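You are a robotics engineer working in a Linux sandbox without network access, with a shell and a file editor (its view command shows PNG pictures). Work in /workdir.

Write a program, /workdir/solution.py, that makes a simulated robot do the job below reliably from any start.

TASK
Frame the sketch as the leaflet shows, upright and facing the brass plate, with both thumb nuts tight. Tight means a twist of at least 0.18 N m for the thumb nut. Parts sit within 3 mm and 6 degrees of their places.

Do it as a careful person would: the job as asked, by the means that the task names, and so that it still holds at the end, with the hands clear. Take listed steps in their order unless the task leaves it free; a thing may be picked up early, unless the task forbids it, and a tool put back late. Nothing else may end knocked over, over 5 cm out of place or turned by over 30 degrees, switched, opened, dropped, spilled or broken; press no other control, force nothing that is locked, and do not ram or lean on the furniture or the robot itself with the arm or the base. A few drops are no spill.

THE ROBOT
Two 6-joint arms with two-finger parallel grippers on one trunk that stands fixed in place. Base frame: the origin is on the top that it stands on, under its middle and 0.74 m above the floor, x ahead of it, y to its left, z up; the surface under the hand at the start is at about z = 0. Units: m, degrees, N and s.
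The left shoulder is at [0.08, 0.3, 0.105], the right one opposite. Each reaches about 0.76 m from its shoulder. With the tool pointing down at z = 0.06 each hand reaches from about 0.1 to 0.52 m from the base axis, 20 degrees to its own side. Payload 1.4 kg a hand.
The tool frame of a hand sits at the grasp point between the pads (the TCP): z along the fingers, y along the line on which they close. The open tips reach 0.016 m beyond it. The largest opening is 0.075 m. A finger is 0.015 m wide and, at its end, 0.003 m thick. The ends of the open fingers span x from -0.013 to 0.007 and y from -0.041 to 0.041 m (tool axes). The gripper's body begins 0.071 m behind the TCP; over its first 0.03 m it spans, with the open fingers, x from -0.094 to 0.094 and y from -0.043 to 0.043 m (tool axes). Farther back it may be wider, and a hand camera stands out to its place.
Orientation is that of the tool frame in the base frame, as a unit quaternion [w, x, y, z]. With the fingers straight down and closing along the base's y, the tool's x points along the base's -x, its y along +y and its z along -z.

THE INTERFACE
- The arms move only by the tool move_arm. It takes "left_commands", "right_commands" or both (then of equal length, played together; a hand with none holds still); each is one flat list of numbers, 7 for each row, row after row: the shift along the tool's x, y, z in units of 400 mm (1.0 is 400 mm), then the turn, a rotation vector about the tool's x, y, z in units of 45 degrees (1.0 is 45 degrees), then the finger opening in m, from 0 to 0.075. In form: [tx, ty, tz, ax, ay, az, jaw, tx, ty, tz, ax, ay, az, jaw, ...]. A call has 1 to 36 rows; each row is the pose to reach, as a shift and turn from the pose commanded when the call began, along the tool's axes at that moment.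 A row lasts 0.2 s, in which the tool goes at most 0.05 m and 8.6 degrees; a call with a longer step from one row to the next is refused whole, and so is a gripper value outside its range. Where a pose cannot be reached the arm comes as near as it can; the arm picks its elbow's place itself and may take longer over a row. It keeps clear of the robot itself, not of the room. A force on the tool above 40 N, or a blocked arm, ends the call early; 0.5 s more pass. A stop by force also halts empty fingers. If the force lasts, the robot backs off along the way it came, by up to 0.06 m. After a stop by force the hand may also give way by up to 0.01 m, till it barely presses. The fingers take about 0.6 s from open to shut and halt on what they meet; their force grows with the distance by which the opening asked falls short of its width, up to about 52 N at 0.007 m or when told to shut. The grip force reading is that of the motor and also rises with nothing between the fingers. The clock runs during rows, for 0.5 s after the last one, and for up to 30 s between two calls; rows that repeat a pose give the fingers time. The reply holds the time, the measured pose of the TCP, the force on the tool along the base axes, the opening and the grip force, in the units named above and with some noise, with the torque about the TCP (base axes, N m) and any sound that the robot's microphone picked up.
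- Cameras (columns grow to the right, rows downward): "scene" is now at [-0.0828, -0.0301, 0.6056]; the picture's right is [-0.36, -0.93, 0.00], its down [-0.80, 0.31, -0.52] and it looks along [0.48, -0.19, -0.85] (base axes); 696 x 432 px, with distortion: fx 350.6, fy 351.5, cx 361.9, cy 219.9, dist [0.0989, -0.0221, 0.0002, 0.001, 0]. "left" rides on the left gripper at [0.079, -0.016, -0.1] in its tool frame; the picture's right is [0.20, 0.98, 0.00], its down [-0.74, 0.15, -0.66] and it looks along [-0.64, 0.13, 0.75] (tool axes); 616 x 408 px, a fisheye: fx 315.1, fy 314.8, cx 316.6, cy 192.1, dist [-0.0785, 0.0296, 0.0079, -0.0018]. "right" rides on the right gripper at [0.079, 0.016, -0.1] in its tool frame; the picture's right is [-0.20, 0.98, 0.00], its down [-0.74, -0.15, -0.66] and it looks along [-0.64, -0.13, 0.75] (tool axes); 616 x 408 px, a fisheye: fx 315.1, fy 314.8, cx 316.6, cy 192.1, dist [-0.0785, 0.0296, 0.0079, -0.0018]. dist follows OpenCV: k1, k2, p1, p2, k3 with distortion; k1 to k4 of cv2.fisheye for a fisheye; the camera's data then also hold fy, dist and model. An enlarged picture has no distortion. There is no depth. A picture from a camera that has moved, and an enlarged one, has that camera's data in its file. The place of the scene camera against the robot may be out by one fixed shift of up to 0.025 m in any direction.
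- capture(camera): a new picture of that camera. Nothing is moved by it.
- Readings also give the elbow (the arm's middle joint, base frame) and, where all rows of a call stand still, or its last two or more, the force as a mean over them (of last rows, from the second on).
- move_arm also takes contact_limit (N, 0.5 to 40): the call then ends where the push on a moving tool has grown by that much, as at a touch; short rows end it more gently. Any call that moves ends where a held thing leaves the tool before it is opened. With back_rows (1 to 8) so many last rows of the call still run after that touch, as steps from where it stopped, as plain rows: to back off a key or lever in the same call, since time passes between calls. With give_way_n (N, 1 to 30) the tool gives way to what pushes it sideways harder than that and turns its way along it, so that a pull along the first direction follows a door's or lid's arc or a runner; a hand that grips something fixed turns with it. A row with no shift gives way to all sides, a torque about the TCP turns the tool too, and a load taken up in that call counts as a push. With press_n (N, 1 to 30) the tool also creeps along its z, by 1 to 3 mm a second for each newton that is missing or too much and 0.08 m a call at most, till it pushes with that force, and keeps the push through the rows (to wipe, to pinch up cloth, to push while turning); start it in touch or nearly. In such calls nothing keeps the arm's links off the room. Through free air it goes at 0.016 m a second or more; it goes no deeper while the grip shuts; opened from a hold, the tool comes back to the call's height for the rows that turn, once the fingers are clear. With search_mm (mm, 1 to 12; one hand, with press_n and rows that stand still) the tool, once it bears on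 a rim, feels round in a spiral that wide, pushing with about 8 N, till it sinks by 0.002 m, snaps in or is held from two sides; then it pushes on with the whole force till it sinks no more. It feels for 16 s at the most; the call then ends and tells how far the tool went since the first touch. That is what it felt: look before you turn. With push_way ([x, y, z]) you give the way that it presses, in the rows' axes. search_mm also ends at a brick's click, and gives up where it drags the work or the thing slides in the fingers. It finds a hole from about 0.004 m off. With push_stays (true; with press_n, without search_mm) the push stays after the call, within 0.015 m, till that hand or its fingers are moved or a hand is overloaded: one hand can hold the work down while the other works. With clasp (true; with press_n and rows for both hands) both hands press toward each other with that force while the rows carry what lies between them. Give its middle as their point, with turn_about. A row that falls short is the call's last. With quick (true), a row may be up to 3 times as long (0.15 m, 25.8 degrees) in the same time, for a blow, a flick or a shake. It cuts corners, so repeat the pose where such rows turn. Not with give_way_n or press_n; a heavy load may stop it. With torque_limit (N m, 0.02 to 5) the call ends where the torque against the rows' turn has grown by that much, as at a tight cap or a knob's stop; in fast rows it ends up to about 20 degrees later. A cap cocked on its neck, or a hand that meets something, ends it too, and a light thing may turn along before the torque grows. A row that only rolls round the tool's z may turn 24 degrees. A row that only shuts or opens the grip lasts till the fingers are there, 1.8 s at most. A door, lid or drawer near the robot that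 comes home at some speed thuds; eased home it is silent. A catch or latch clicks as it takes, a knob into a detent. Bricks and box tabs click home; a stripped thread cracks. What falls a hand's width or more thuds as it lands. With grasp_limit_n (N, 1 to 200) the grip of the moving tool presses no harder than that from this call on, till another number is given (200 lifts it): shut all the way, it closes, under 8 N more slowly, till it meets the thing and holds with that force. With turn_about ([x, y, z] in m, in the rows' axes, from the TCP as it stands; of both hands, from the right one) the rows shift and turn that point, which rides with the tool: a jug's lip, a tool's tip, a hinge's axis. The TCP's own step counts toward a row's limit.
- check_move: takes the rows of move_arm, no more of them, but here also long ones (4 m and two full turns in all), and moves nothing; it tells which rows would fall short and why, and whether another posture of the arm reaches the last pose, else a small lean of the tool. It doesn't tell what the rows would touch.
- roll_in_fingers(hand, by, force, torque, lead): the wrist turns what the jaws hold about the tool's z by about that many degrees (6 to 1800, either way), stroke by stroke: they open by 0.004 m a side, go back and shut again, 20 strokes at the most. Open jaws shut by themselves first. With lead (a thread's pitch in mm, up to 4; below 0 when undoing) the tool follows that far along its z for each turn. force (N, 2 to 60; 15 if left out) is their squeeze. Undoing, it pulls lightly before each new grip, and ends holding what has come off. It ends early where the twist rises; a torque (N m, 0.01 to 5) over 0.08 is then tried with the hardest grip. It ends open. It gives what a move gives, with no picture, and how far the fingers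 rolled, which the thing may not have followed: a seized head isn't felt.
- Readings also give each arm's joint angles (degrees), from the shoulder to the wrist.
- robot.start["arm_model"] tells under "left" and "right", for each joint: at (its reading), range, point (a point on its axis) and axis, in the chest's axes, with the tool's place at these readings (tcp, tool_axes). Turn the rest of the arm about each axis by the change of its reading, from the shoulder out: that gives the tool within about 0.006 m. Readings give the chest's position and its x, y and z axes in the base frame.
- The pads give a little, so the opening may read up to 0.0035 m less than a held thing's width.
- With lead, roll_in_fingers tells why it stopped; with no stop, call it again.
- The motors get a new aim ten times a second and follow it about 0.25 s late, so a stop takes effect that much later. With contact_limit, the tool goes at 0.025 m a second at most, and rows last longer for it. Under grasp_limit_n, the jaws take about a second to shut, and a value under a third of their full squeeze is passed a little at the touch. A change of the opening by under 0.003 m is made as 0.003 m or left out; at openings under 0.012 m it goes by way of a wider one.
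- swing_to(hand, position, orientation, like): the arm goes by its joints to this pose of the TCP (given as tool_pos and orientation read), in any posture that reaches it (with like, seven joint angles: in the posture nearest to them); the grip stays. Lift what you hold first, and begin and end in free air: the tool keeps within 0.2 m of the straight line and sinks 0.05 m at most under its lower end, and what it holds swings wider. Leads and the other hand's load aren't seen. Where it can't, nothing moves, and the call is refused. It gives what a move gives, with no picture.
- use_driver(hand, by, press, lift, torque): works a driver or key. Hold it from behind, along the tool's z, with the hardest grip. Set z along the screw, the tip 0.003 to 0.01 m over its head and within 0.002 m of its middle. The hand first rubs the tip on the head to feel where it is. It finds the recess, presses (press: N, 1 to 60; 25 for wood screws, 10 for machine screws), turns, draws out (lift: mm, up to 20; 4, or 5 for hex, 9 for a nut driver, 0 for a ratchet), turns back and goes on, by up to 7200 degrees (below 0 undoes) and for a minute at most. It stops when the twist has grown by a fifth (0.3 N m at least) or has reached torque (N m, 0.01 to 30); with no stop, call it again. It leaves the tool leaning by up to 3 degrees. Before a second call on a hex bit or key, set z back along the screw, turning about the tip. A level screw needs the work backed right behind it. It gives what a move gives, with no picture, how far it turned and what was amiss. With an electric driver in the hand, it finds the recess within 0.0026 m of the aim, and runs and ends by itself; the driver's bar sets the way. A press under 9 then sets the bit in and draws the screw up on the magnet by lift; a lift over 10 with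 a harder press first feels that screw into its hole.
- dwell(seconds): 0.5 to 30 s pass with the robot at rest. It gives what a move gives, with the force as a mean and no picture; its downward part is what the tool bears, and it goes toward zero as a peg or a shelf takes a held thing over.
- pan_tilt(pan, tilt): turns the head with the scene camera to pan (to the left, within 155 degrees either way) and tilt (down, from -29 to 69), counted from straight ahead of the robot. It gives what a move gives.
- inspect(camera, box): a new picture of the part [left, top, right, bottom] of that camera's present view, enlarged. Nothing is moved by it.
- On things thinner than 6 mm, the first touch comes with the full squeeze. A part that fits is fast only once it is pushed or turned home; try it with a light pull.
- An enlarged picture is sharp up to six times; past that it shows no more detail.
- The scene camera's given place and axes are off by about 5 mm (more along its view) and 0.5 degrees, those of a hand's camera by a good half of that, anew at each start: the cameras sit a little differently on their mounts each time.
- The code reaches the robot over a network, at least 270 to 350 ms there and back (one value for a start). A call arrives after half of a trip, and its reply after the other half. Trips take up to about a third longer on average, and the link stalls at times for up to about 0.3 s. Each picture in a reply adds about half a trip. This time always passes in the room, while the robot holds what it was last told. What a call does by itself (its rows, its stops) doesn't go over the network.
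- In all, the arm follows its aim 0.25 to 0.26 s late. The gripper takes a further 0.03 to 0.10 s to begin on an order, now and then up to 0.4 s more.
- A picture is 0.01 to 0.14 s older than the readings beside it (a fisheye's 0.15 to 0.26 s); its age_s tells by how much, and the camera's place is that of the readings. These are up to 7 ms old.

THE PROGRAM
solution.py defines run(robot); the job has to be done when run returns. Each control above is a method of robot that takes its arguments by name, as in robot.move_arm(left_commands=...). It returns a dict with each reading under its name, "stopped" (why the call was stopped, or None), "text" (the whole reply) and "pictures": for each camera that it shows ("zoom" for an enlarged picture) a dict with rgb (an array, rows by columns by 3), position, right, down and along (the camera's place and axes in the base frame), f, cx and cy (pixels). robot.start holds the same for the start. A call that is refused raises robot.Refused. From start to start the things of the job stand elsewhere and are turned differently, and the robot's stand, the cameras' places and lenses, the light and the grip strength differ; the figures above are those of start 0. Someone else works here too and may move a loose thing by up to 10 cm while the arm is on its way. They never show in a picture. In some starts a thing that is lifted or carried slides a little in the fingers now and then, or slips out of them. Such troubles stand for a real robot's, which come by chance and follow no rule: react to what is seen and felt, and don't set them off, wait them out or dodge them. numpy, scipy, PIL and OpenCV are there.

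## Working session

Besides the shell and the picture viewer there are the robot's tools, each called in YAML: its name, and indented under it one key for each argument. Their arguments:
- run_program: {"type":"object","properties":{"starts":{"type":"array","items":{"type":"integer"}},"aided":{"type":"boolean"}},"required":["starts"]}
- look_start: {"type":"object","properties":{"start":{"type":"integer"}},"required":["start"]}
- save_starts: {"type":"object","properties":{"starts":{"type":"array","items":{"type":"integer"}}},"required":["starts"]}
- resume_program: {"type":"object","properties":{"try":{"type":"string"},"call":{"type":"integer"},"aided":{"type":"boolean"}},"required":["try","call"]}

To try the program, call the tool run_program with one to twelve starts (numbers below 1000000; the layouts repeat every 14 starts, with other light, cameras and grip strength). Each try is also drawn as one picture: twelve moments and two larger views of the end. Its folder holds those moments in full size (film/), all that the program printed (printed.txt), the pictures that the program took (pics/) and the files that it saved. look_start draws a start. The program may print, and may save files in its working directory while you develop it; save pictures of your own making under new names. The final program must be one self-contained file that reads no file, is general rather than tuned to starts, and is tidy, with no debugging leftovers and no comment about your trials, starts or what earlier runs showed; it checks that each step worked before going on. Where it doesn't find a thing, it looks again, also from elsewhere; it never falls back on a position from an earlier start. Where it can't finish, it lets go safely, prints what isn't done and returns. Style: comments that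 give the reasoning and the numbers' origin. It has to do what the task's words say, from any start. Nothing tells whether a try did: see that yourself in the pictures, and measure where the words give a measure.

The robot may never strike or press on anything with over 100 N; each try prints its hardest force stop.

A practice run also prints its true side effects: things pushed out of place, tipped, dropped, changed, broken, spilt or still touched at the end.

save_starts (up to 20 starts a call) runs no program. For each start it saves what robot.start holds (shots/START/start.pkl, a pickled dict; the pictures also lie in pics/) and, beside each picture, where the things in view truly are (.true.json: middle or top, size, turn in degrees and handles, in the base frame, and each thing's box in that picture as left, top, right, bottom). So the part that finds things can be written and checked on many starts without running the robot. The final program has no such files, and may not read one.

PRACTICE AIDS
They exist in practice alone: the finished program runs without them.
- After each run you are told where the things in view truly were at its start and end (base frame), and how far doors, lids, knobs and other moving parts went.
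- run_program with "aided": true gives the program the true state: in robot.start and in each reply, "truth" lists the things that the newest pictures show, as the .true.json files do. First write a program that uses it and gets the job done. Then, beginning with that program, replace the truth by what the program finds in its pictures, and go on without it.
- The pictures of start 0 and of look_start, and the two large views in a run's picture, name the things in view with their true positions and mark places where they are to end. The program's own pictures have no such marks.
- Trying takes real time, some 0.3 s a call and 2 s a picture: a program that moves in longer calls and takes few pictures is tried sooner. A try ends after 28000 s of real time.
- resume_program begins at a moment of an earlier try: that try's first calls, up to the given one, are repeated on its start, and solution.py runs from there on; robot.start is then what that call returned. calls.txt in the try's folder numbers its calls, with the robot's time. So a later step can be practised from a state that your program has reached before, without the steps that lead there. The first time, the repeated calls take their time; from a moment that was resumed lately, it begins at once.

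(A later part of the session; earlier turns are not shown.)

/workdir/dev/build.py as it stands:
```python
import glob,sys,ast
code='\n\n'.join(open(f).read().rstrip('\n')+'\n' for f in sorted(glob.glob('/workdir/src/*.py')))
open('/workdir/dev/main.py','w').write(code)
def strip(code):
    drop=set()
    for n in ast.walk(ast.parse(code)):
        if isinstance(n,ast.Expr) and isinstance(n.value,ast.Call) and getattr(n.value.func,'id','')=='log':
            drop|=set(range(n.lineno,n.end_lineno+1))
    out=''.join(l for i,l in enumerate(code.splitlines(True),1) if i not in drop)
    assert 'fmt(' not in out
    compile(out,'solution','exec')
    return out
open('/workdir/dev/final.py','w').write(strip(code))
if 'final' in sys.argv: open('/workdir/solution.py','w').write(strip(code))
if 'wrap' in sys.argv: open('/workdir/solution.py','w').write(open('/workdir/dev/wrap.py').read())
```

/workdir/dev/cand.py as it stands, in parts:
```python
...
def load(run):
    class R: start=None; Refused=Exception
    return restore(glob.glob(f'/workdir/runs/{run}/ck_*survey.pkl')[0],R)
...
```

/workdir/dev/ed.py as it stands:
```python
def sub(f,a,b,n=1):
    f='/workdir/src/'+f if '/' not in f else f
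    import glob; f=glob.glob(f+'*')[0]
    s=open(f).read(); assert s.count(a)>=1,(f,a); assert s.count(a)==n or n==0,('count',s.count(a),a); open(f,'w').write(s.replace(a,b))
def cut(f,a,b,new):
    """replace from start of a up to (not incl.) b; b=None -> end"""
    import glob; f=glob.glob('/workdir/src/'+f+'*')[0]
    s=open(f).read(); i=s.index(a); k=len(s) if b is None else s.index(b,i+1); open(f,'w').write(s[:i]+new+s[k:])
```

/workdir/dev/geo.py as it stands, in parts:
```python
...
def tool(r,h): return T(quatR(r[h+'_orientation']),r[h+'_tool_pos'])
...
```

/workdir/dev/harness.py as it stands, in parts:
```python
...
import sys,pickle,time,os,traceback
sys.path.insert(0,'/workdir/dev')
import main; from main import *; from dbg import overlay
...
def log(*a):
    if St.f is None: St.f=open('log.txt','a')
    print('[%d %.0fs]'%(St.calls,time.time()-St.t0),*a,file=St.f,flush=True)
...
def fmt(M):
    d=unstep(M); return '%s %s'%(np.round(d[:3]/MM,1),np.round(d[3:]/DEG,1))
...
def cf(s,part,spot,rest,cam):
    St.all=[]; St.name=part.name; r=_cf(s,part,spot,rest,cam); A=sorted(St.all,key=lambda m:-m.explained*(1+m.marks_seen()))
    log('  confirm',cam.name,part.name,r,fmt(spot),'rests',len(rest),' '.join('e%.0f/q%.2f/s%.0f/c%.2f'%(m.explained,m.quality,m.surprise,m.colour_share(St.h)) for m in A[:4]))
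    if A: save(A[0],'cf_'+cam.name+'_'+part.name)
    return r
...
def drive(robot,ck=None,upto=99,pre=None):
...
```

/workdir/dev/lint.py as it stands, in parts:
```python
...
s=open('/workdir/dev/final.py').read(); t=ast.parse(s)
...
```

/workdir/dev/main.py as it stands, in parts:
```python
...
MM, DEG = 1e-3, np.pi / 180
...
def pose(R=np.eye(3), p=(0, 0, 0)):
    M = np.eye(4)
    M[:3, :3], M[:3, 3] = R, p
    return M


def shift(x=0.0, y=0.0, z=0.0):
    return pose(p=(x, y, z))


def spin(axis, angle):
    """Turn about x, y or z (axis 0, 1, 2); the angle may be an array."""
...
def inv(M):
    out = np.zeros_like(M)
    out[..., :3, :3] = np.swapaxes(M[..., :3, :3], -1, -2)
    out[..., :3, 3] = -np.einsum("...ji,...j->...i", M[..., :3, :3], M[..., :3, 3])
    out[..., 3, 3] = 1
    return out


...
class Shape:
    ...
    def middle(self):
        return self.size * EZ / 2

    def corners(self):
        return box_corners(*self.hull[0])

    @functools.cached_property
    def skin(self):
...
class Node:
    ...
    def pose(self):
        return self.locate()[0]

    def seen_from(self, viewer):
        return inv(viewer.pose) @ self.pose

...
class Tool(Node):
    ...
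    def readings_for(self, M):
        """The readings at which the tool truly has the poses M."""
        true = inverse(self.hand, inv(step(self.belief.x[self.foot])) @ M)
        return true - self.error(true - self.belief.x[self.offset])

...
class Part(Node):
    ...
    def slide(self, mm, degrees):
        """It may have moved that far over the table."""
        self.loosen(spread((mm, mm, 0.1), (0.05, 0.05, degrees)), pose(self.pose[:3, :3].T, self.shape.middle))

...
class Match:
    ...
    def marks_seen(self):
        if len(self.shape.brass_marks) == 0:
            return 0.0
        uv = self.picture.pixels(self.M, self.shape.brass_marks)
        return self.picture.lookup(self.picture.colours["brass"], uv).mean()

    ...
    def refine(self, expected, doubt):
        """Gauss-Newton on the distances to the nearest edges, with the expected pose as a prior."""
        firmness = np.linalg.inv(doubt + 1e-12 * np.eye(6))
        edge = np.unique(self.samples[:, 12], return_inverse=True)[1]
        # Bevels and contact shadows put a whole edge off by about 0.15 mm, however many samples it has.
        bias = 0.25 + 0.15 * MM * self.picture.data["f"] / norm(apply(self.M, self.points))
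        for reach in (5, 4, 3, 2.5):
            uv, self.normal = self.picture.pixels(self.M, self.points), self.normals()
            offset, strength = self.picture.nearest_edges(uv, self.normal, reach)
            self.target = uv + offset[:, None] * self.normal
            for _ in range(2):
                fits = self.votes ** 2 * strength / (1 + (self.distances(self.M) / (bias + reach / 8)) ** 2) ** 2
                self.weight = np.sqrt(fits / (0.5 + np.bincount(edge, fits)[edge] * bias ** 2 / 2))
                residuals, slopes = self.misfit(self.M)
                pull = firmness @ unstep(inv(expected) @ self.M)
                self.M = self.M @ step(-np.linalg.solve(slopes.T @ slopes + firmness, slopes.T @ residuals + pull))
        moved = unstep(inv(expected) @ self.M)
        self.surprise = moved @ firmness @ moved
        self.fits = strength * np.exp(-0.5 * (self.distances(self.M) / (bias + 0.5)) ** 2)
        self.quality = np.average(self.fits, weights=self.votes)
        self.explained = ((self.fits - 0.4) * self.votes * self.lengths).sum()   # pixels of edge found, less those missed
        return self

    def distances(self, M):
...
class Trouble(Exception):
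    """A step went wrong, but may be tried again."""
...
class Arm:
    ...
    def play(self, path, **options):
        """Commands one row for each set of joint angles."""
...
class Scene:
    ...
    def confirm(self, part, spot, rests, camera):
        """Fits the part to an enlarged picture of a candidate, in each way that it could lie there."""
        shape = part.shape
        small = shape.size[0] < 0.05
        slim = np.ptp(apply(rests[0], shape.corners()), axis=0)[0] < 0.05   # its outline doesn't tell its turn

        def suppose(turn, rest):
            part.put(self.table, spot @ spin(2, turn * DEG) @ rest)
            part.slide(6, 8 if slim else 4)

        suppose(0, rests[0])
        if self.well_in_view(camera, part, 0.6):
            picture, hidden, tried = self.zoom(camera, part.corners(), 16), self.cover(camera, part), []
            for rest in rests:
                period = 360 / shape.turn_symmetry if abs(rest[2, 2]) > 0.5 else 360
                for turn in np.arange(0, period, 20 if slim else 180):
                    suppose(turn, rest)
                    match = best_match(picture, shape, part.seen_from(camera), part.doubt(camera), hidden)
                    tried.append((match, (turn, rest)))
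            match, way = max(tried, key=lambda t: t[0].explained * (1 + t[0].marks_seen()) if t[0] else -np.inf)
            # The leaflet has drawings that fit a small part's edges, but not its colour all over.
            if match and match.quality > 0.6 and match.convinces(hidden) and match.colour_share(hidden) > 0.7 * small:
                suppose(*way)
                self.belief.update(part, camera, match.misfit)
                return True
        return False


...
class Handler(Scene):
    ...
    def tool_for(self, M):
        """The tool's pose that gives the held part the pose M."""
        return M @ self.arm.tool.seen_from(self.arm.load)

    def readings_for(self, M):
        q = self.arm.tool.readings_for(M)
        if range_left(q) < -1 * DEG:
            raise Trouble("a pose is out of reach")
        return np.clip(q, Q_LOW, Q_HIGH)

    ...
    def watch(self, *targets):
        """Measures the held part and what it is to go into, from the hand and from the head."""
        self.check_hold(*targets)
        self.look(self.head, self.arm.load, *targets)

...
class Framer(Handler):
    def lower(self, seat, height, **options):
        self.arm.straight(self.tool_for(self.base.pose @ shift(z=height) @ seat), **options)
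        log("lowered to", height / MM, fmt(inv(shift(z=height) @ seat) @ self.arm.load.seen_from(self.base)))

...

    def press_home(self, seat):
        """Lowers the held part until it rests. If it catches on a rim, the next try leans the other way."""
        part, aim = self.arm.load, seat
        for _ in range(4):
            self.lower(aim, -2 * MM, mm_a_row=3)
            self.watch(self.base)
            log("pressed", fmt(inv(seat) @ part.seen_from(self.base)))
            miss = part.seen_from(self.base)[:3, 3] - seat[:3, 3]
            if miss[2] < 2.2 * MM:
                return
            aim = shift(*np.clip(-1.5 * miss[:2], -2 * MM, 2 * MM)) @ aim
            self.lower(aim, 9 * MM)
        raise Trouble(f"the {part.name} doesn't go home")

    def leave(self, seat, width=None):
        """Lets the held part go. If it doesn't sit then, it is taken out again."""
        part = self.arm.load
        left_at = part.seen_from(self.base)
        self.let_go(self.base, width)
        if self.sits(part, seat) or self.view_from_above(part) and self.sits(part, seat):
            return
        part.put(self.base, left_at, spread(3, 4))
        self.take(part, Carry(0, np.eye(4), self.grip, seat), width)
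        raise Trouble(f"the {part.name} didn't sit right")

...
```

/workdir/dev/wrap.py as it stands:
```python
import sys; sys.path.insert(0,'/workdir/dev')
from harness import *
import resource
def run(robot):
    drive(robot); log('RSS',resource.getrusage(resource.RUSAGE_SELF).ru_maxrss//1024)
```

```bash
cd /workdir; cat > dev/tw2 <<'EOF'
#!/bin/bash
for d in /workdir/runs/$1*; do grep "turned" $d/log.txt | awk -v n=$(basename $d) 'BEGIN{printf "%s ",n}{gsub(/[\[\],]/,""); if ($4==0 && p>0.14) printf "%s,%s,%s (%s) t%s| ", ppp,pp, p, f,$5; ppp=pp; pp=p; p=$8; f=$11} END{print ""}'; done
EOF
chmod +x dev/tw2; dev/sm 053 150 8; grep -h RSS runs/053*/log.txt | awk '{print $NF}' | tr '\n' ' '; echo; dev/tw2 053
```

```text
== 053_start122: 25 30 92 159 188 222 253 293 353 508 545  [671 830s] RSS
      1 [670 829s] DONE
== 053_start123: 47 145 259 320 358 391 432 469 538 666 710  [848 886s] RSS
      1 [846 884s] DONE
== 053_start124: 23 60 137 203 252 281 309 353 394 519 560  [698 866s] RSS
      1 [696 864s] DONE
== 053_start125: 22 47 108 167 198 230 259 306 442 584 699  [824 954s] RSS
      1 [357 489s] move_arm | stopped in row 11 (right hand): the held thing left the tool; the comm [0.2809, -0.2731, 0.064] | right joints allow a turn abou
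      1 [357 489s] TROUBLE stopped in row 11 (right hand): the held thing left the tool; the commanded pose is now the measured one
      1 [605 731s] move_arm | stopped in row 14 (right hand): the held thing left the tool; the comm [0.2002, -0.3431, 0.0628] | right joints allow a turn abo
      1 [605 731s] TROUBLE stopped in row 14 (right hand): the held thing left the tool; the commanded pose is now the measured one
      1 [607 732s] move_arm | None [0.1844, -0.34, 0.0875] | right hand out of reach, approached as far as the arm can: row 4 (row 4: joint 4 at its end (1 is
      1 [823 954s] DONE
== 053_start126: 23 76 165 220 256 288 322 432 521 672 706  [847 892s] RSS
      1 [451 515s] TROUBLE the thumb nut isn't where it was
      1 [845 891s] DONE
== 053_start127: 25 32 145 251 299 331 391 438 477 606 627  [754 900s] RSS
      1 [753 899s] DONE
== 053_start128: 23 95 325 418 454 488 522 576 618 770 822  [954 1023s] RS
      1 [197 315s] TROUBLE the side doesn't go home
      1 [778 848s] TROUBLE the fingers missed the thumb nut
      1 [952 1022s] DONE
== 053_start129: 24 47 110 176 206 238 268 351 406 549 577  [703 837s] RSS
      1 [702 836s] DONE
== 053_start130: 25 77 496 590 623 655 683 722 819 970 1054  [1188 1078s] R
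      3 [198 323s] TROUBLE the side doesn't go home
      1 [1186 1077s] DONE
== 053_start131: 24 80 298 349 385 413 439 468 643 784 867  [1003 1056s] R
      1 [158 306s] TROUBLE the side doesn't go home
      1 [165 315s] move_arm | stopped in row 15 (right hand): the held thing left the tool; the comm [0.3303, -0.296, 0.1391] | right joints allow a turn abou
      1 [165 315s] TROUBLE stopped in row 15 (right hand): the held thing left the tool; the commanded pose is now the measured one
      1 [244 381s] TROUBLE the side doesn't go home
      1 [528 647s] TROUBLE the fingers missed the thumb nut
      1 [1001 1055s] DONE
267 269 253 260 288 267 268 261 283 267 
053_start122 0.06,0.23,0.41 (17.6) t5.78| 0.13,0.19,0.35 (16.4) t5.67| 
053_start123 0.19,0.24,0.39 (16.7) t5.67| 0.13,0.28,0.29 (15.6) t5.67| -0.03,0.0,0.37 (6.0) t6.14| 
053_start124 0.07,0.21,0.36 (17.0) t5.67| 0.09,0.0,0.46 (9.5) t6.14| 
053_start125 0.18,0.28,0.49 (17.0) t5.83| 0.11,0.13,0.46 (8.0) t5.67| 
053_start126 0.07,0.29,0.33 (16.7) t5.83| 0.14,0.15,0.34 (9.1) t5.83| 
053_start127 0.16,0.28,0.49 (16.0) t5.67| 0.14,0.19,0.33 (15.3) t5.67| 
053_start128 0.21,0.29,0.4 (17.9) t5.83| 0.07,0.09,0.39 (7.4) t5.78| 
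053_start129 0.17,0.31,0.46 (17.0) t5.83| 0.05,0.26,0.41 (15.0) t5.67| 
053_start130 0.17,0.31,0.46 (16.9) t5.83| 0.1,0.19,0.34 (17.1) t5.78| 
053_start131 0.14,0.19,0.36 (13.9) t6.03| 0.19,0.31,0.41 (16.8) t5.78| 
```

```bash
cd /workdir && for r in 053_start128 053_start130 053_start131; do echo $r; grep -E "pressed|lowered to (15|-2)|TROUBLE|plan " runs/$r/log.txt | awk '/pressed|TROUBLE|plan|15/' | sed -E 's/^\[([0-9]+) [0-9]+s\] */\1 /' | awk '$1<500' | cut -c1-80 | awk '/plan/{p=$0;next} /lowered to 15/{print p} {print}' | head -26; done
```

```text
053_start128
151 plan 0.9571051545533927 [ 0.  0. 82.] [  0. 152.   0.] None
180 lowered to 15.0 [2.7 0.4 1.7] [ 0.1 -0.6 -0.1]
184 pressed [ 0.9 -0.6  7.5] [ 0.3 -0.2 -1.2]
188 pressed [ 1.  -0.7  7.2] [-0.3 -0.8 -0.4]
192 pressed [ 0.6 -0.3  3.9] [-0.2 -0.2 -0.4]
196 pressed [ 0.7 -0.2  5.7] [-0.1 -0.3 -0.4]
197 TROUBLE the side doesn't go home
287 plan 2.8736951394814634 [ 0.  0. 82.] [  0. 152.   0.] None
317 lowered to 15.0 [1.3 0.5 1.5] [-0.1 -0.6 -0.1]
321 pressed [ 0.7 -0.6  0.7] [ 0.1  0.  -0.3]
379 plan 1.3363844248030452 [ 0.  0. 82.] [-174.7    0.    43.5] None
410 lowered to 15.0 [ 0.4 -0.6 -0.9] [-0.1 -0.2  0.1]
414 pressed [-0.9 -0.3  0.2] [ 0.   0.4 -0. ]
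053_start130
147 plan 0.9334592469664665 [ 0.  0. 82.] [  0. 152.   0.] None
181 lowered to 15.0 [ 2.9 -0.7 -0.3] [-0.2 -0.6 -0.1]
185 pressed [ 0.5 -0.2  3.2] [-0.2 -0.1  0. ]
189 pressed [ 0.7 -0.   3.7] [-0.1 -0.2 -0. ]
191 lowered to -2.0 [ 3.3 -0.4  5.7] [ 0.  -0.7 -0. ]
193 pressed [0.8 0.2 3.7] [ 0.  -0.3 -0. ]
197 pressed [0.8 0.5 4.6] [ 0.2 -0.3 -0. ]
198 TROUBLE the side doesn't go home
257 plan 1.8592353021594927 [ 0.  0. 82.] [  0. 152.   0.] None
284 lowered to 15.0 [ 0.9 -0.9 -3.7] [-0.1  0.2 -0.1]
288 pressed [ 0.5 -0.3  3.4] [-0.3  0.  -0.1]
292 pressed [ 0.8 -0.1  3.6] [-0.2 -0.2 -0.2]
296 pressed [0.9 0.  3.4] [-0.1 -0.  -0.2]
300 pressed [0.8 0.4 4.4] [ 0.1 -0.3 -0.2]
301 TROUBLE the side doesn't go home
361 plan 1.531042576056135 [ 0.  0. 82.] [  0. 152.   0.] None
385 lowered to 15.0 [ 0.5 -0.4 -1.4] [-0.1  0.5 -0.3]
389 pressed [ 0.7 -0.4  3.7] [-0.3 -0.2  0. ]
393 pressed [0.7 0.1 3.7] [-0.2 -0.3  0.1]
397 pressed [0.8 0.1 3.6] [-0.1 -0.3  0.1]
401 pressed [0.8 0.4 4.3] [ 0.1 -0.7  0. ]
402 TROUBLE the side doesn't go home
462 plan 3.4337445307474743 [-3.8  0.  89.1] [  0. 152.   0.] None
488 lowered to 15.0 [ 2.2  0.2 -0.1] [-0.  -0.4 -0. ]
492 pressed [0.4 0.1 0.8] [ 0.1 -0.1 -0. ]
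053_start131
112 plan 1.021652421477965 [ 0.  0. 82.] [  0. 152.   0.] None
141 lowered to 15.0 [ 1.7 -0.6  0.2] [-0.  -0.  -0.1]
145 pressed [ 0.7 -0.1  3.9] [-0.3 -0.4  0.3]
149 pressed [0.7 0.2 3.7] [-0.2 -0.2  0.3]
151 lowered to -2.0 [3.4 0.6 5.8] [ 0.  -0.6  0.2]
153 pressed [0.9 0.4 4. ] [-0.  -0.4  0.3]
155 lowered to -2.0 [5.  1.2 6. ] [ 0.2 -1.   0. ]
157 pressed [0.7 0.4 4. ] [ 0.2 -0.3 -0. ]
158 TROUBLE the side doesn't go home
165 TROUBLE stopped in row 15 (right hand): the held thing left the tool; the co
205 plan 1.5046143522913165 [ 0.  0. 82.] [  0. 152.   0.] None
227 lowered to 15.0 [ 0.7 -0.7 -0.6] [-0.3 -0.  -0. ]
231 pressed [ 0.8 -0.4  3.9] [-0.4 -0.4  0.2]
235 pressed [0.7 0.2 3.8] [-0.2 -0.3 -0.1]
239 pressed [1.  0.2 3.9] [-0.2 -0.5  0. ]
243 pressed [1.1 0.1 4. ] [-0.1 -0.6  0.2]
244 TROUBLE the side doesn't go home
267 plan 3.4327377302770627 [ 0.  0. 82.] [  0. 159.   0.] None
290 lowered to 15.0 [ 2.3 -0.9 -1. ] [-0.1 -0.4 -0.4]
294 pressed [ 0.6 -0.2  0.5] [-0.1 -0.1  0.3]
317 plan 0.8180234460377915 [ 0.  0. 82.] [-171.7    0.    54.1] None
341 lowered to 15.0 [ 0.6  0.3 -1. ] [ 0.1 -0.3 -0.1]
345 pressed [0.  0.3 0.6] [-0.1  0.1  0. ]
464 pressed [-0.4 -0.3  0.5] [-0.1  0.  -0.1]
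```

```bash
cd /workdir && dev/f 053_start128 768 782 | cut -c1-130; dev/f 053_start131 520 530 | cut -c1-130; sed -n '/^def base_shape/,/^def rail_shape/p' src/20_shapes.py; grep -n "ROD_X\b.*=\|HOLE_X.*=\|POCKET" src/20_shapes.py | head -5
```

```text
[768 835s]    see scene base True n285 q0.95 s0 c0.67 [0.1 0.1 0. ] [-0.   0.  -0.1]
[769 836s]    see right thumb nut True n145 q0.89 s1 c1.00 [-0.2 -0.   0.4] [-0.2 -0.2 -0.3]
[770 837s]    see scene base True n23 q0.99 s0 c1.00 [-0. -0.  0.] [0. 0. 0.]
[770 837s]    see scene thumb nut True n131 q0.84 s0 c1.00 [-0.1 -0.  -0.3] [-0.  -0.  -0.1]
[770 837s] seated [True, True] [-0.3 -0.   0.1] [-0.2 -0.2 -0.3]
[770 837s] CHECKPOINT s9
[770 837s] STEP second thumb nut
[771 837s]    see scene base True n303 q0.94 s1 c0.70 [ 0.  -0.1  0.1] [-0.  0. -0.]
[772 838s]    see scene rack True n403 q0.93 s0 c1.00 [ 0.  0. -0.] [-0. -0.  0.]
[773 839s]    WIDER scene thumb nut ['q0.62 n192', 'q0.65 n188']
[773 839s]    see scene thumb nut True n188 q0.65 s1 c1.00 [ 0.6 -0.1  0.1] [-0.3 -0.4  0. ]
[773 839s] asked thumb nut 0 0 4.342697667332746
[773 843s] plan inf [ 0.  0. 20.] [  0. 165.   0.] (np.float64(19.914791251302873), '[-8.  0.  9.] [-69.3  69.3 -69.3]', '[ 327.8 
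[775 845s]    WIDER right thumb nut ['q0.53 n196', 'q0.57 n195']
[775 845s]    see right thumb nut True n195 q0.57 s3 c1.00 [ 1.4 -0.5  1.3] [ 0.3 -1.3 -0. ]
[776 846s] down [-0.5 -0.3  0.1] [ 0.3 -0.1 -0.2]
[777 847s]    WIDER right thumb nut ['q0.49 n196', 'q0.48 n197']
[777 847s]    see right thumb nut True n197 q0.48 s2 c1.00 [ 1.6 -2.1  0.8] [ 0.1  0.6 -0.2]
[778 848s] width 0.0241 57.3
[778 848s] TROUBLE the fingers missed the thumb nut
[781 849s]    see scene base True n302 q0.94 s0 c0.74 [ 0. -0.  0.] [-0.  0. -0.]
[782 849s]    see scene rack True n500 q0.93 s0 c1.00 [-0.  0.  0.] [-0.  0.  0.]
[522 637s] asked thumb nut 52 4 11.853600356389776
[522 637s] asked thumb nut 0 0 4.259534178590044
[522 642s] plan inf [ 0.  0. 20.] [  0. 165.   0.] (np.float64(20.445394381668876), '[-8.  0.  9.] [-69.3  69.3 -69.3]', '[ 367.8 
[524 645s]    WIDER right thumb nut ['q0.62 n198', 'q0.62 n197']
[524 645s]    see right thumb nut True n197 q0.62 s4 c1.00 [ 1.9 -2.4  2.6] [ 1.   0.6 -0.1]
[526 646s] down [ 0.9 -1.3 -1.5] [ 0.4 -0.1 -0. ]
[527 647s]    WIDER right thumb nut ['q0.51 n195', 'q0.52 n195']
[527 647s]    see right thumb nut True n195 q0.52 s3 c1.00 [3.  0.6 0.5] [ 0.1  0.7 -0. ]
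[528 647s] width 0.0246 51.2
[528 647s] TROUBLE the fingers missed the thumb nut
def base_shape():
    """The brass plate marks the front, which is toward -y."""
    shape = Shape("slate")
    shape.block(210, 80, 20, bevel=1.8)
    shape.fill((-105, -40, 1.8), (105, 40, 20))
    shape.rectangle(-35, 35, -37, -25, 20.6)
    shape.brass_marks = np.array([(x, -31, 20) for x in range(-30, 31, 5)]) * MM
    shape.turn_symmetry = 1
    for side in (-1, 1):
        shape.rectangle(side * 63, side * 89, -19, 19, 20.1)
        shape.rounds.append((side * 79, 2.7, 24, 127))
        shape.circle(side * 79, 1.9, 145.5)
        shape.fill((side * 79 - 2.1, -2.1, 20), (side * 79 + 2.1, 2.1, 144.5))
        shape.hull.append(np.array([(side * 79 - 3, -3, 0), (side * 79 + 3, 3, 146)]) * MM)
    return shape


def side_shape():
    """The three grooves are on the face toward -x."""
    shape = Shape("wood")
    outline = [(12, -18), (12, 18), (-12, 18)]
    for y in (11.2, 0, -11.2):
        outline += [(-12, y + 2.25), (-5, y + 2.25), (-5, y - 2.25), (-12, y - 2.25)]
    shape.prism(outline + [(-12, -18)], 0, 102)
    shape.set_size(24, 36, 102)
    shape.turn_symmetry = 1
    shape.twins.append(shift(z=102 * MM) @ spin(0, np.pi))
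    lying = spin(1, 90 * DEG) @ shift(z=-51 * MM)
    shape.rests.append([shift(z=z * MM) @ spin(0, roll * DEG) @ lying for roll, z in ((90, 18), (0, 12), (180, 12))])
    shape.rectangle(-0.65, 6.65, -3.65, 3.65, 102)
    shape.rectangle(-0.65, 6.65, -3.65, 3.65, 0, -EZ)
    shape.fill((-5, -18, 0), (12, 18, 102))
    for y0, y1 in ((-18, -13.45), (-8.95, -2.25), (2.25, 8.95), (13.45, 18)):
        shape.fill((-12, y0, 0), (-4, y1, 102))
    return shape


def rail_shape():
99:ROD_X, ROD_TOP = 79 * MM, 145 * MM
100:BASE_TOP, POCKET_FLOOR, SIDE_TOP = 20 * MM, 16 * MM, 118 * MM
101:HOLE_X = 3 * MM            # a side's hole lies this far behind its middle
```

```bash
cd /workdir && grep "confirm.*nut" runs/053_start128/log.txt runs/053_start131/log.txt | cut -d: -f2- | cut -c1-190; grep -h "confirm.*nut True" runs/05[13]*/log.txt | sed -E 's/.*(scene|right|left) thumb nut True .*rests [0-9] //' | awk '{print $1,$2}' | sort -t q -k2 | head -12
```

```text
[19 34s]   confirm scene thumb nut True [ 336. -228.    0.] [ 0.  0. 45.] rests 3 e124/q0.70/s1/c1.00 e119/q0.68/s2/c1.00 e113/q0.80/s0/c1.00 e89/q0.61/s0/c1.00
[20 49s]   confirm scene thumb nut True [196.  16.   0.] [ 0.  0. 45.] rests 3 e128/q0.78/s0/c1.00 e78/q0.56/s0/c1.00 e46/q0.51/s1/c1.00 e44/q0.53/s0/c1.00
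[77 199s]   confirm right thumb nut True [ 310.1 -413.6    0. ] [0. 0. 0.] rests 3 e683/q0.87/s1/c1.00 e445/q0.61/s2/c1.00 e398/q0.59/s3/c1.00 e361/q0.57/s0/c1.00
[797 861s]   confirm scene thumb nut True [ 336. -228.    0.] [ 0.  0. 45.] rests 3 e122/q0.83/s1/c1.00 e91/q0.62/s1/c1.00 e87/q0.61/s0/c1.00 e84/q0.60/s1/c1.00
[20 52s]   confirm scene thumb nut True [ 424. -356.    0.] [ 0.  0. 45.] rests 3 e94/q0.65/s1/c1.00 e94/q0.79/s0/c1.00 e91/q0.64/s1/c1.00 e82/q0.62/s1/c1.00
[20 53s]   confirm scene thumb nut False [ 124. -372.    0.] [ 0.  0. 45.] rests 3 
[22 80s]   confirm scene thumb nut False [ 124. -372.    0.] [ 0.  0. 45.] rests 3 
[24 100s]   confirm right thumb nut True [ 124. -372.    0.] [ 0.  0. 45.] rests 3 e512/q0.90/s0/c1.00 e198/q0.56/s2/c1.00 e190/q0.56/s0/c1.00 e190/q0.55/s1/c1.00
[547 661s]   confirm scene thumb nut True [ 428. -360.    0.] [ 0.  0. 45.] rests 3 e77/q0.86/s0/c1.00 e50/q0.59/s1/c1.00 e48/q0.59/s4/c1.00 e45/q0.66/s0/c1.00
e94/q0.65/s1/c1.00 e94/q0.79/s0/c1.00
e124/q0.70/s1/c1.00 e119/q0.68/s2/c1.00
e115/q0.74/s0/c1.00 e92/q0.60/s0/c1.00
e139/q0.77/s0/c0.97 e92/q0.61/s1/c0.83
e128/q0.78/s0/c1.00 e78/q0.56/s0/c1.00
e114/q0.79/s0/c1.00 e90/q0.61/s2/c1.00
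e145/q0.81/s0/c1.00 e108/q0.62/s1/c1.00
e167/q0.81/s0/c1.00 e93/q0.57/s1/c1.00
e176/q0.82/s0/c1.00 e119/q0.61/s1/c1.00
e161/q0.82/s0/c1.00 e120/q0.63/s1/c1.00
e170/q0.83/s0/c0.92 e79/q0.60/s0/c0.86
e122/q0.83/s1/c1.00 e91/q0.62/s1/c1.00
```

```bash
cd /workdir && cat > /tmp/e6.py <<'EOF'
import sys; sys.path.insert(0,'/workdir/dev')
from ed import *
cut('90','''    def press_home''','''    def leave''','''    def press_home(self, seat):
        """Lowers the held part until it rests. Its play on the rod, 0.7 degrees, lets it catch on a rim;
        then it is wiggled in."""
        arm, part = self.arm, self.arm.load
        for tilt in np.array([0, 1, 1.5, 2]) * DEG:
            if tilt:
                hand = self.tool_for(self.base.pose @ shift(z=-2 * MM) @ seat)
                angles = np.linspace(0, 4 * np.pi, 36)
                tilts = spin(2, angles) @ spin(0, tilt * np.sin(angles / 4) ** 2) @ spin(2, -angles)
                arm.play(arm.tool.readings_for(pose(p=hand[:3, 3]) @ tilts @ pose(hand[:3, :3])))
                self.base.slide(0.5, 0.3)
            self.lower(seat, -2 * MM, mm_a_row=3)
            self.watch(self.base)
            log("pressed", fmt(inv(seat) @ part.seen_from(self.base)))
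            if (inv(seat) @ part.seen_from(self.base))[2, 3] < 2.2 * MM:
                return
        raise Trouble(f"the {part.name} doesn't go home")

''')
sub('40','''        self.explained = ((self.fits - 0.4) * self.votes * self.lengths).sum()   # pixels of edge found, less those missed
        return self
''','''        return self

    def explained(self, by_chance):
        """Pixels of edge found, less the share that a wrong pose would find too."""
        return ((self.fits - by_chance) * self.votes * self.lengths).sum()
''')
sub('60','''                    tried.append((match, (turn, rest)))
            match, way = max(tried, key=lambda t: t[0].explained * (1 + t[0].marks_seen()) if t[0] else -np.inf)
''','''                    # A nut's knurl and gleams offer edges everywhere.
                    merit = match.explained(0.55 if small else 0.4) * (1 + match.marks_seen()) if match else -np.inf
                    tried.append((merit, match, (turn, rest)))
            _, match, way = max(tried, key=lambda entry: entry[0])
''')
sub('/workdir/dev/harness.py','-m.explained*(1','-m.explained(.55 if part in s.nuts else .4)*(1')
sub('/workdir/dev/harness.py','%(m.explained,','%(m.explained(.55 if part in s.nuts else .4),')
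EOF
python /tmp/e6.py && python dev/build.py && python dev/lint.py; cat > solution.py <<'EOF'
import sys; sys.path.insert(0,'/workdir/dev')
from harness import *
def run(robot): drive(robot,'053_start130/ck_77_s1.pkl',upto=2)
EOF
```

```text
(no output)
```

resume_program:
  try: "053_start130"
  call: 77
  aided: false

```text
start 130: the program ran to its end; ended at 316 s after 104 calls; force stops 0; side effects: none; picture: runs/054_start130/film.png
truly, at the start (base frame, m): frame base middle [0.195, -0.215, 0.073], turned -91.0 degrees; frame side middle [0.004, -0.403, 0.051], turned -155.0 degrees; frame side middle [0.42, -0.218, 0.051], turned -141.0 degrees; ball and cone sketch middle [0.368, -0.342, 0.053], turned -89.0 degrees; window mount middle [0.328, -0.343, 0.053], turned -89.0 degrees; acrylic pane middle [0.288, -0.343, 0.053], turned -89.0 degrees; top rail middle [0.319, -0.024, 0.007], turned -65.0 degrees; thumb nut middle [0.282, -0.489, 0.009], turned 106.0 degrees; manikin thigh middle [0.351, 0.325, 0.05], turned -90.0 degrees; manikin chest middle [0.351, 0.21, 0.05], turned -90.0 degrees; manikin shin middle [0.288, 0.325, 0.05], turned -90.0 degrees; sheet rack middle [0.325, -0.343, 0.012], turned -89.0 degrees; manikin forearm middle [0.281, 0.247, 0.052], turned -90.0 degrees; peg board middle [0.283, 0.25, 0.021], turned -90.0 degrees; manikin forearm middle [0.281, 0.177, 0.052], turned -90.0 degrees; framing leaflet middle [0.589, -0.28, 0.133], turned -90.0 degrees
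truly, at the end (base frame, m): frame base middle [0.143, -0.023, 0.073], turned -119.0 degrees; frame side middle [0.004, -0.403, 0.051], turned -155.0 degrees; frame side middle [0.179, 0.044, 0.067], turned 61.0 degrees; acrylic pane middle [0.288, -0.343, 0.053], turned -89.0 degrees; top rail middle [0.319, -0.024, 0.007], turned -65.0 degrees; manikin thigh middle [0.351, 0.325, 0.05], turned -90.0 degrees; manikin chest middle [0.351, 0.21, 0.05], turned -90.0 degrees; manikin shin middle [0.288, 0.325, 0.05], turned -90.0 degrees; manikin forearm middle [0.281, 0.247, 0.052], turned -90.0 degrees; peg board middle [0.283, 0.25, 0.021], turned -90.0 degrees; manikin forearm middle [0.281, 0.177, 0.052], turned -90.0 degrees; manikin upper arm middle [0.213, 0.213, 0.033], turned -90.0 degrees; manikin leaflet middle [0.569, 0.44, 0.133], turned -90.0 degrees; manikin stand middle [0.25, 0.44, 0.086], turned -90.0 degrees; manikin thigh middle [0.351, 0.555, 0.05], turned -90.0 degrees; manikin shin middle [0.288, 0.555, 0.05], turned -90.0 degrees
```

```bash
cd /workdir && dev/f 054_start130 178 300 | grep -v "see .*True" | tail -22
```

```text
[181 93s]    WIDER scene side ['q0.68 n202', 'q0.74 n191']
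[181 93s] seated [True, True] [ 0.3 -0.2  0.2] [ 0.  -0.2  0.9]
[181 93s] CHECKPOINT s2
[181 93s] DONE
```

```bash
cd /workdir && cat > solution.py <<'EOF'
import sys; sys.path.insert(0,'/workdir/dev')
from harness import *
_ph=Framer.press_home
def ph(s,seat):
    for ax,a in ((1,-1.5),(1,-2.5),(1,2.5),(0,2),(0,-2),(1,-1.5)):
        s.lower(seat,0.012); g=shift(z=.082); t=seat@g@spin(ax,a*DEG)@inv(g)
        s.lower(t,0.010); s.lower(t,-.002,mm_a_row=3); s.watch(s.base); log('FORCED',ax,a,fmt(inv(seat)@s.arm.load.seen_from(s.base)))
        try: _ph(s,seat)
        except Trouble as e: log('FAILED',e)
Framer.press_home=ph
def run(robot): drive(robot,'053_start130/ck_77_s1.pkl',upto=2)
EOF
```

```text
(no output)
```

resume_program:
  try: "053_start130"
  call: 77
  aided: false

```text
start 130: the program ran to its end; ended at 434 s after 163 calls; force stops 0; side effects: none; picture: runs/055_start130/film.png
truly, at the start (base frame, m): frame base middle [0.195, -0.215, 0.073], turned -91.0 degrees; frame side middle [0.004, -0.403, 0.051], turned -155.0 degrees; frame side middle [0.42, -0.218, 0.051], turned -141.0 degrees; ball and cone sketch middle [0.368, -0.342, 0.053], turned -89.0 degrees; window mount middle [0.328, -0.343, 0.053], turned -89.0 degrees; acrylic pane middle [0.288, -0.343, 0.053], turned -89.0 degrees; top rail middle [0.319, -0.024, 0.007], turned -65.0 degrees; thumb nut middle [0.282, -0.489, 0.009], turned 106.0 degrees; manikin thigh middle [0.351, 0.325, 0.05], turned -90.0 degrees; manikin chest middle [0.351, 0.21, 0.05], turned -90.0 degrees; manikin shin middle [0.288, 0.325, 0.05], turned -90.0 degrees; sheet rack middle [0.325, -0.343, 0.012], turned -89.0 degrees; manikin forearm middle [0.281, 0.247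, 0.052], turned -90.0 degrees; peg board middle [0.283, 0.25, 0.021], turned -90.0 degrees; manikin forearm middle [0.281, 0.177, 0.052], turned -90.0 degrees; framing leaflet middle [0.589, -0.28, 0.133], turned -90.0 degrees
truly, at the end (base frame, m): frame base middle [0.145, -0.023, 0.073], turned -117.0 degrees; frame side middle [0.004, -0.403, 0.051], turned -155.0 degrees; frame side middle [0.18, 0.045, 0.067], turned 62.0 degrees; acrylic pane middle [0.288, -0.343, 0.053], turned -89.0 degrees; top rail middle [0.319, -0.024, 0.007], turned -65.0 degrees; manikin thigh middle [0.351, 0.325, 0.05], turned -90.0 degrees; manikin chest middle [0.351, 0.21, 0.05], turned -90.0 degrees; manikin shin middle [0.288, 0.325, 0.05], turned -90.0 degrees; manikin forearm middle [0.281, 0.247, 0.052], turned -90.0 degrees; peg board middle [0.283, 0.25, 0.021], turned -90.0 degrees; manikin forearm middle [0.281, 0.177, 0.052], turned -90.0 degrees; manikin upper arm middle [0.213, 0.213, 0.033], turned -90.0 degrees; manikin leaflet middle [0.569, 0.44, 0.133], turned -90.0 degrees; manikin stand middle [0.25, 0.44, 0.086], turned -90.0 degrees; manikin thigh middle [0.351, 0.555, 0.05], turned -90.0 degrees; manikin shin middle [0.288, 0.555, 0.05], turned -90.0 degrees
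```

```bash
cd /workdir && grep -E "FORCED|pressed|FAILED|TROUBLE|seated|move_arm" runs/055_start130/log.txt | cut -c1-120
```

```text
[173 55s] FORCED 1 -1.5 [-0.  -0.2  0.5] [-0.3  0.6  0. ]
[176 58s] pressed [ 0.7 -0.2  0.6] [-0.2 -0.1  0. ]
[181 62s] FORCED 1 -2.5 [ 2.6 -1.7  4.1] [-0.  -0.7 -0.3]
[184 65s] pressed [0.5 0.2 3.8] [ 0.1 -0.4 -0.2]
[188 70s] pressed [0.6 0.2 3.6] [ 0.2 -0.4  0. ]
[192 74s] pressed [ 0.5 -0.4  0.8] [-0.  -0.3 -0. ]
[197 79s] FORCED 1 2.5 [0.1 0.1 3.8] [-0.2  0.4 -1.4]
[200 81s] pressed [ 0.6 -0.3  2.9] [-0.4 -0.6  0.4]
[204 86s] pressed [ 0.6 -0.3  0.8] [-0.1 -0.5  0.3]
[209 90s] FORCED 0 2 [0.4 0.8 4.5] [ 1.  -0.4  0.2]
[212 93s] pressed [0.1 0.9 4. ] [ 0.4 -0.1  0.6]
[216 98s] pressed [ 0.4 -0.3  1. ] [ 0.1 -0.6  0.3]
[221 101s] FORCED 0 -2 [ 0.5 -0.5  4.7] [-0.9 -0.4 -0.1]
[224 104s] pressed [ 0.2 -0.4  1. ] [-0.3 -0.1 -0. ]
[229 108s] FORCED 1 -1.5 [0.6 0.1 3.9] [ 0.1 -0.6 -0.1]
[232 110s] pressed [0.6 0.2 3.8] [ 0.1 -0.5 -0.2]
[236 115s] pressed [-0.1  0.   0.8] [ 0.1 -0.1 -0.2]
[240 118s] seated [True, True] [-0.1  0.2  0.3] [-0.   0.  -0.3]
```

```bash
cd /workdir && python dev/build.py wrap && rm -rf runs/0[0-3]*_start*/pics runs/0[0-4]*/cases.pkl
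```

```text
(no output)
```

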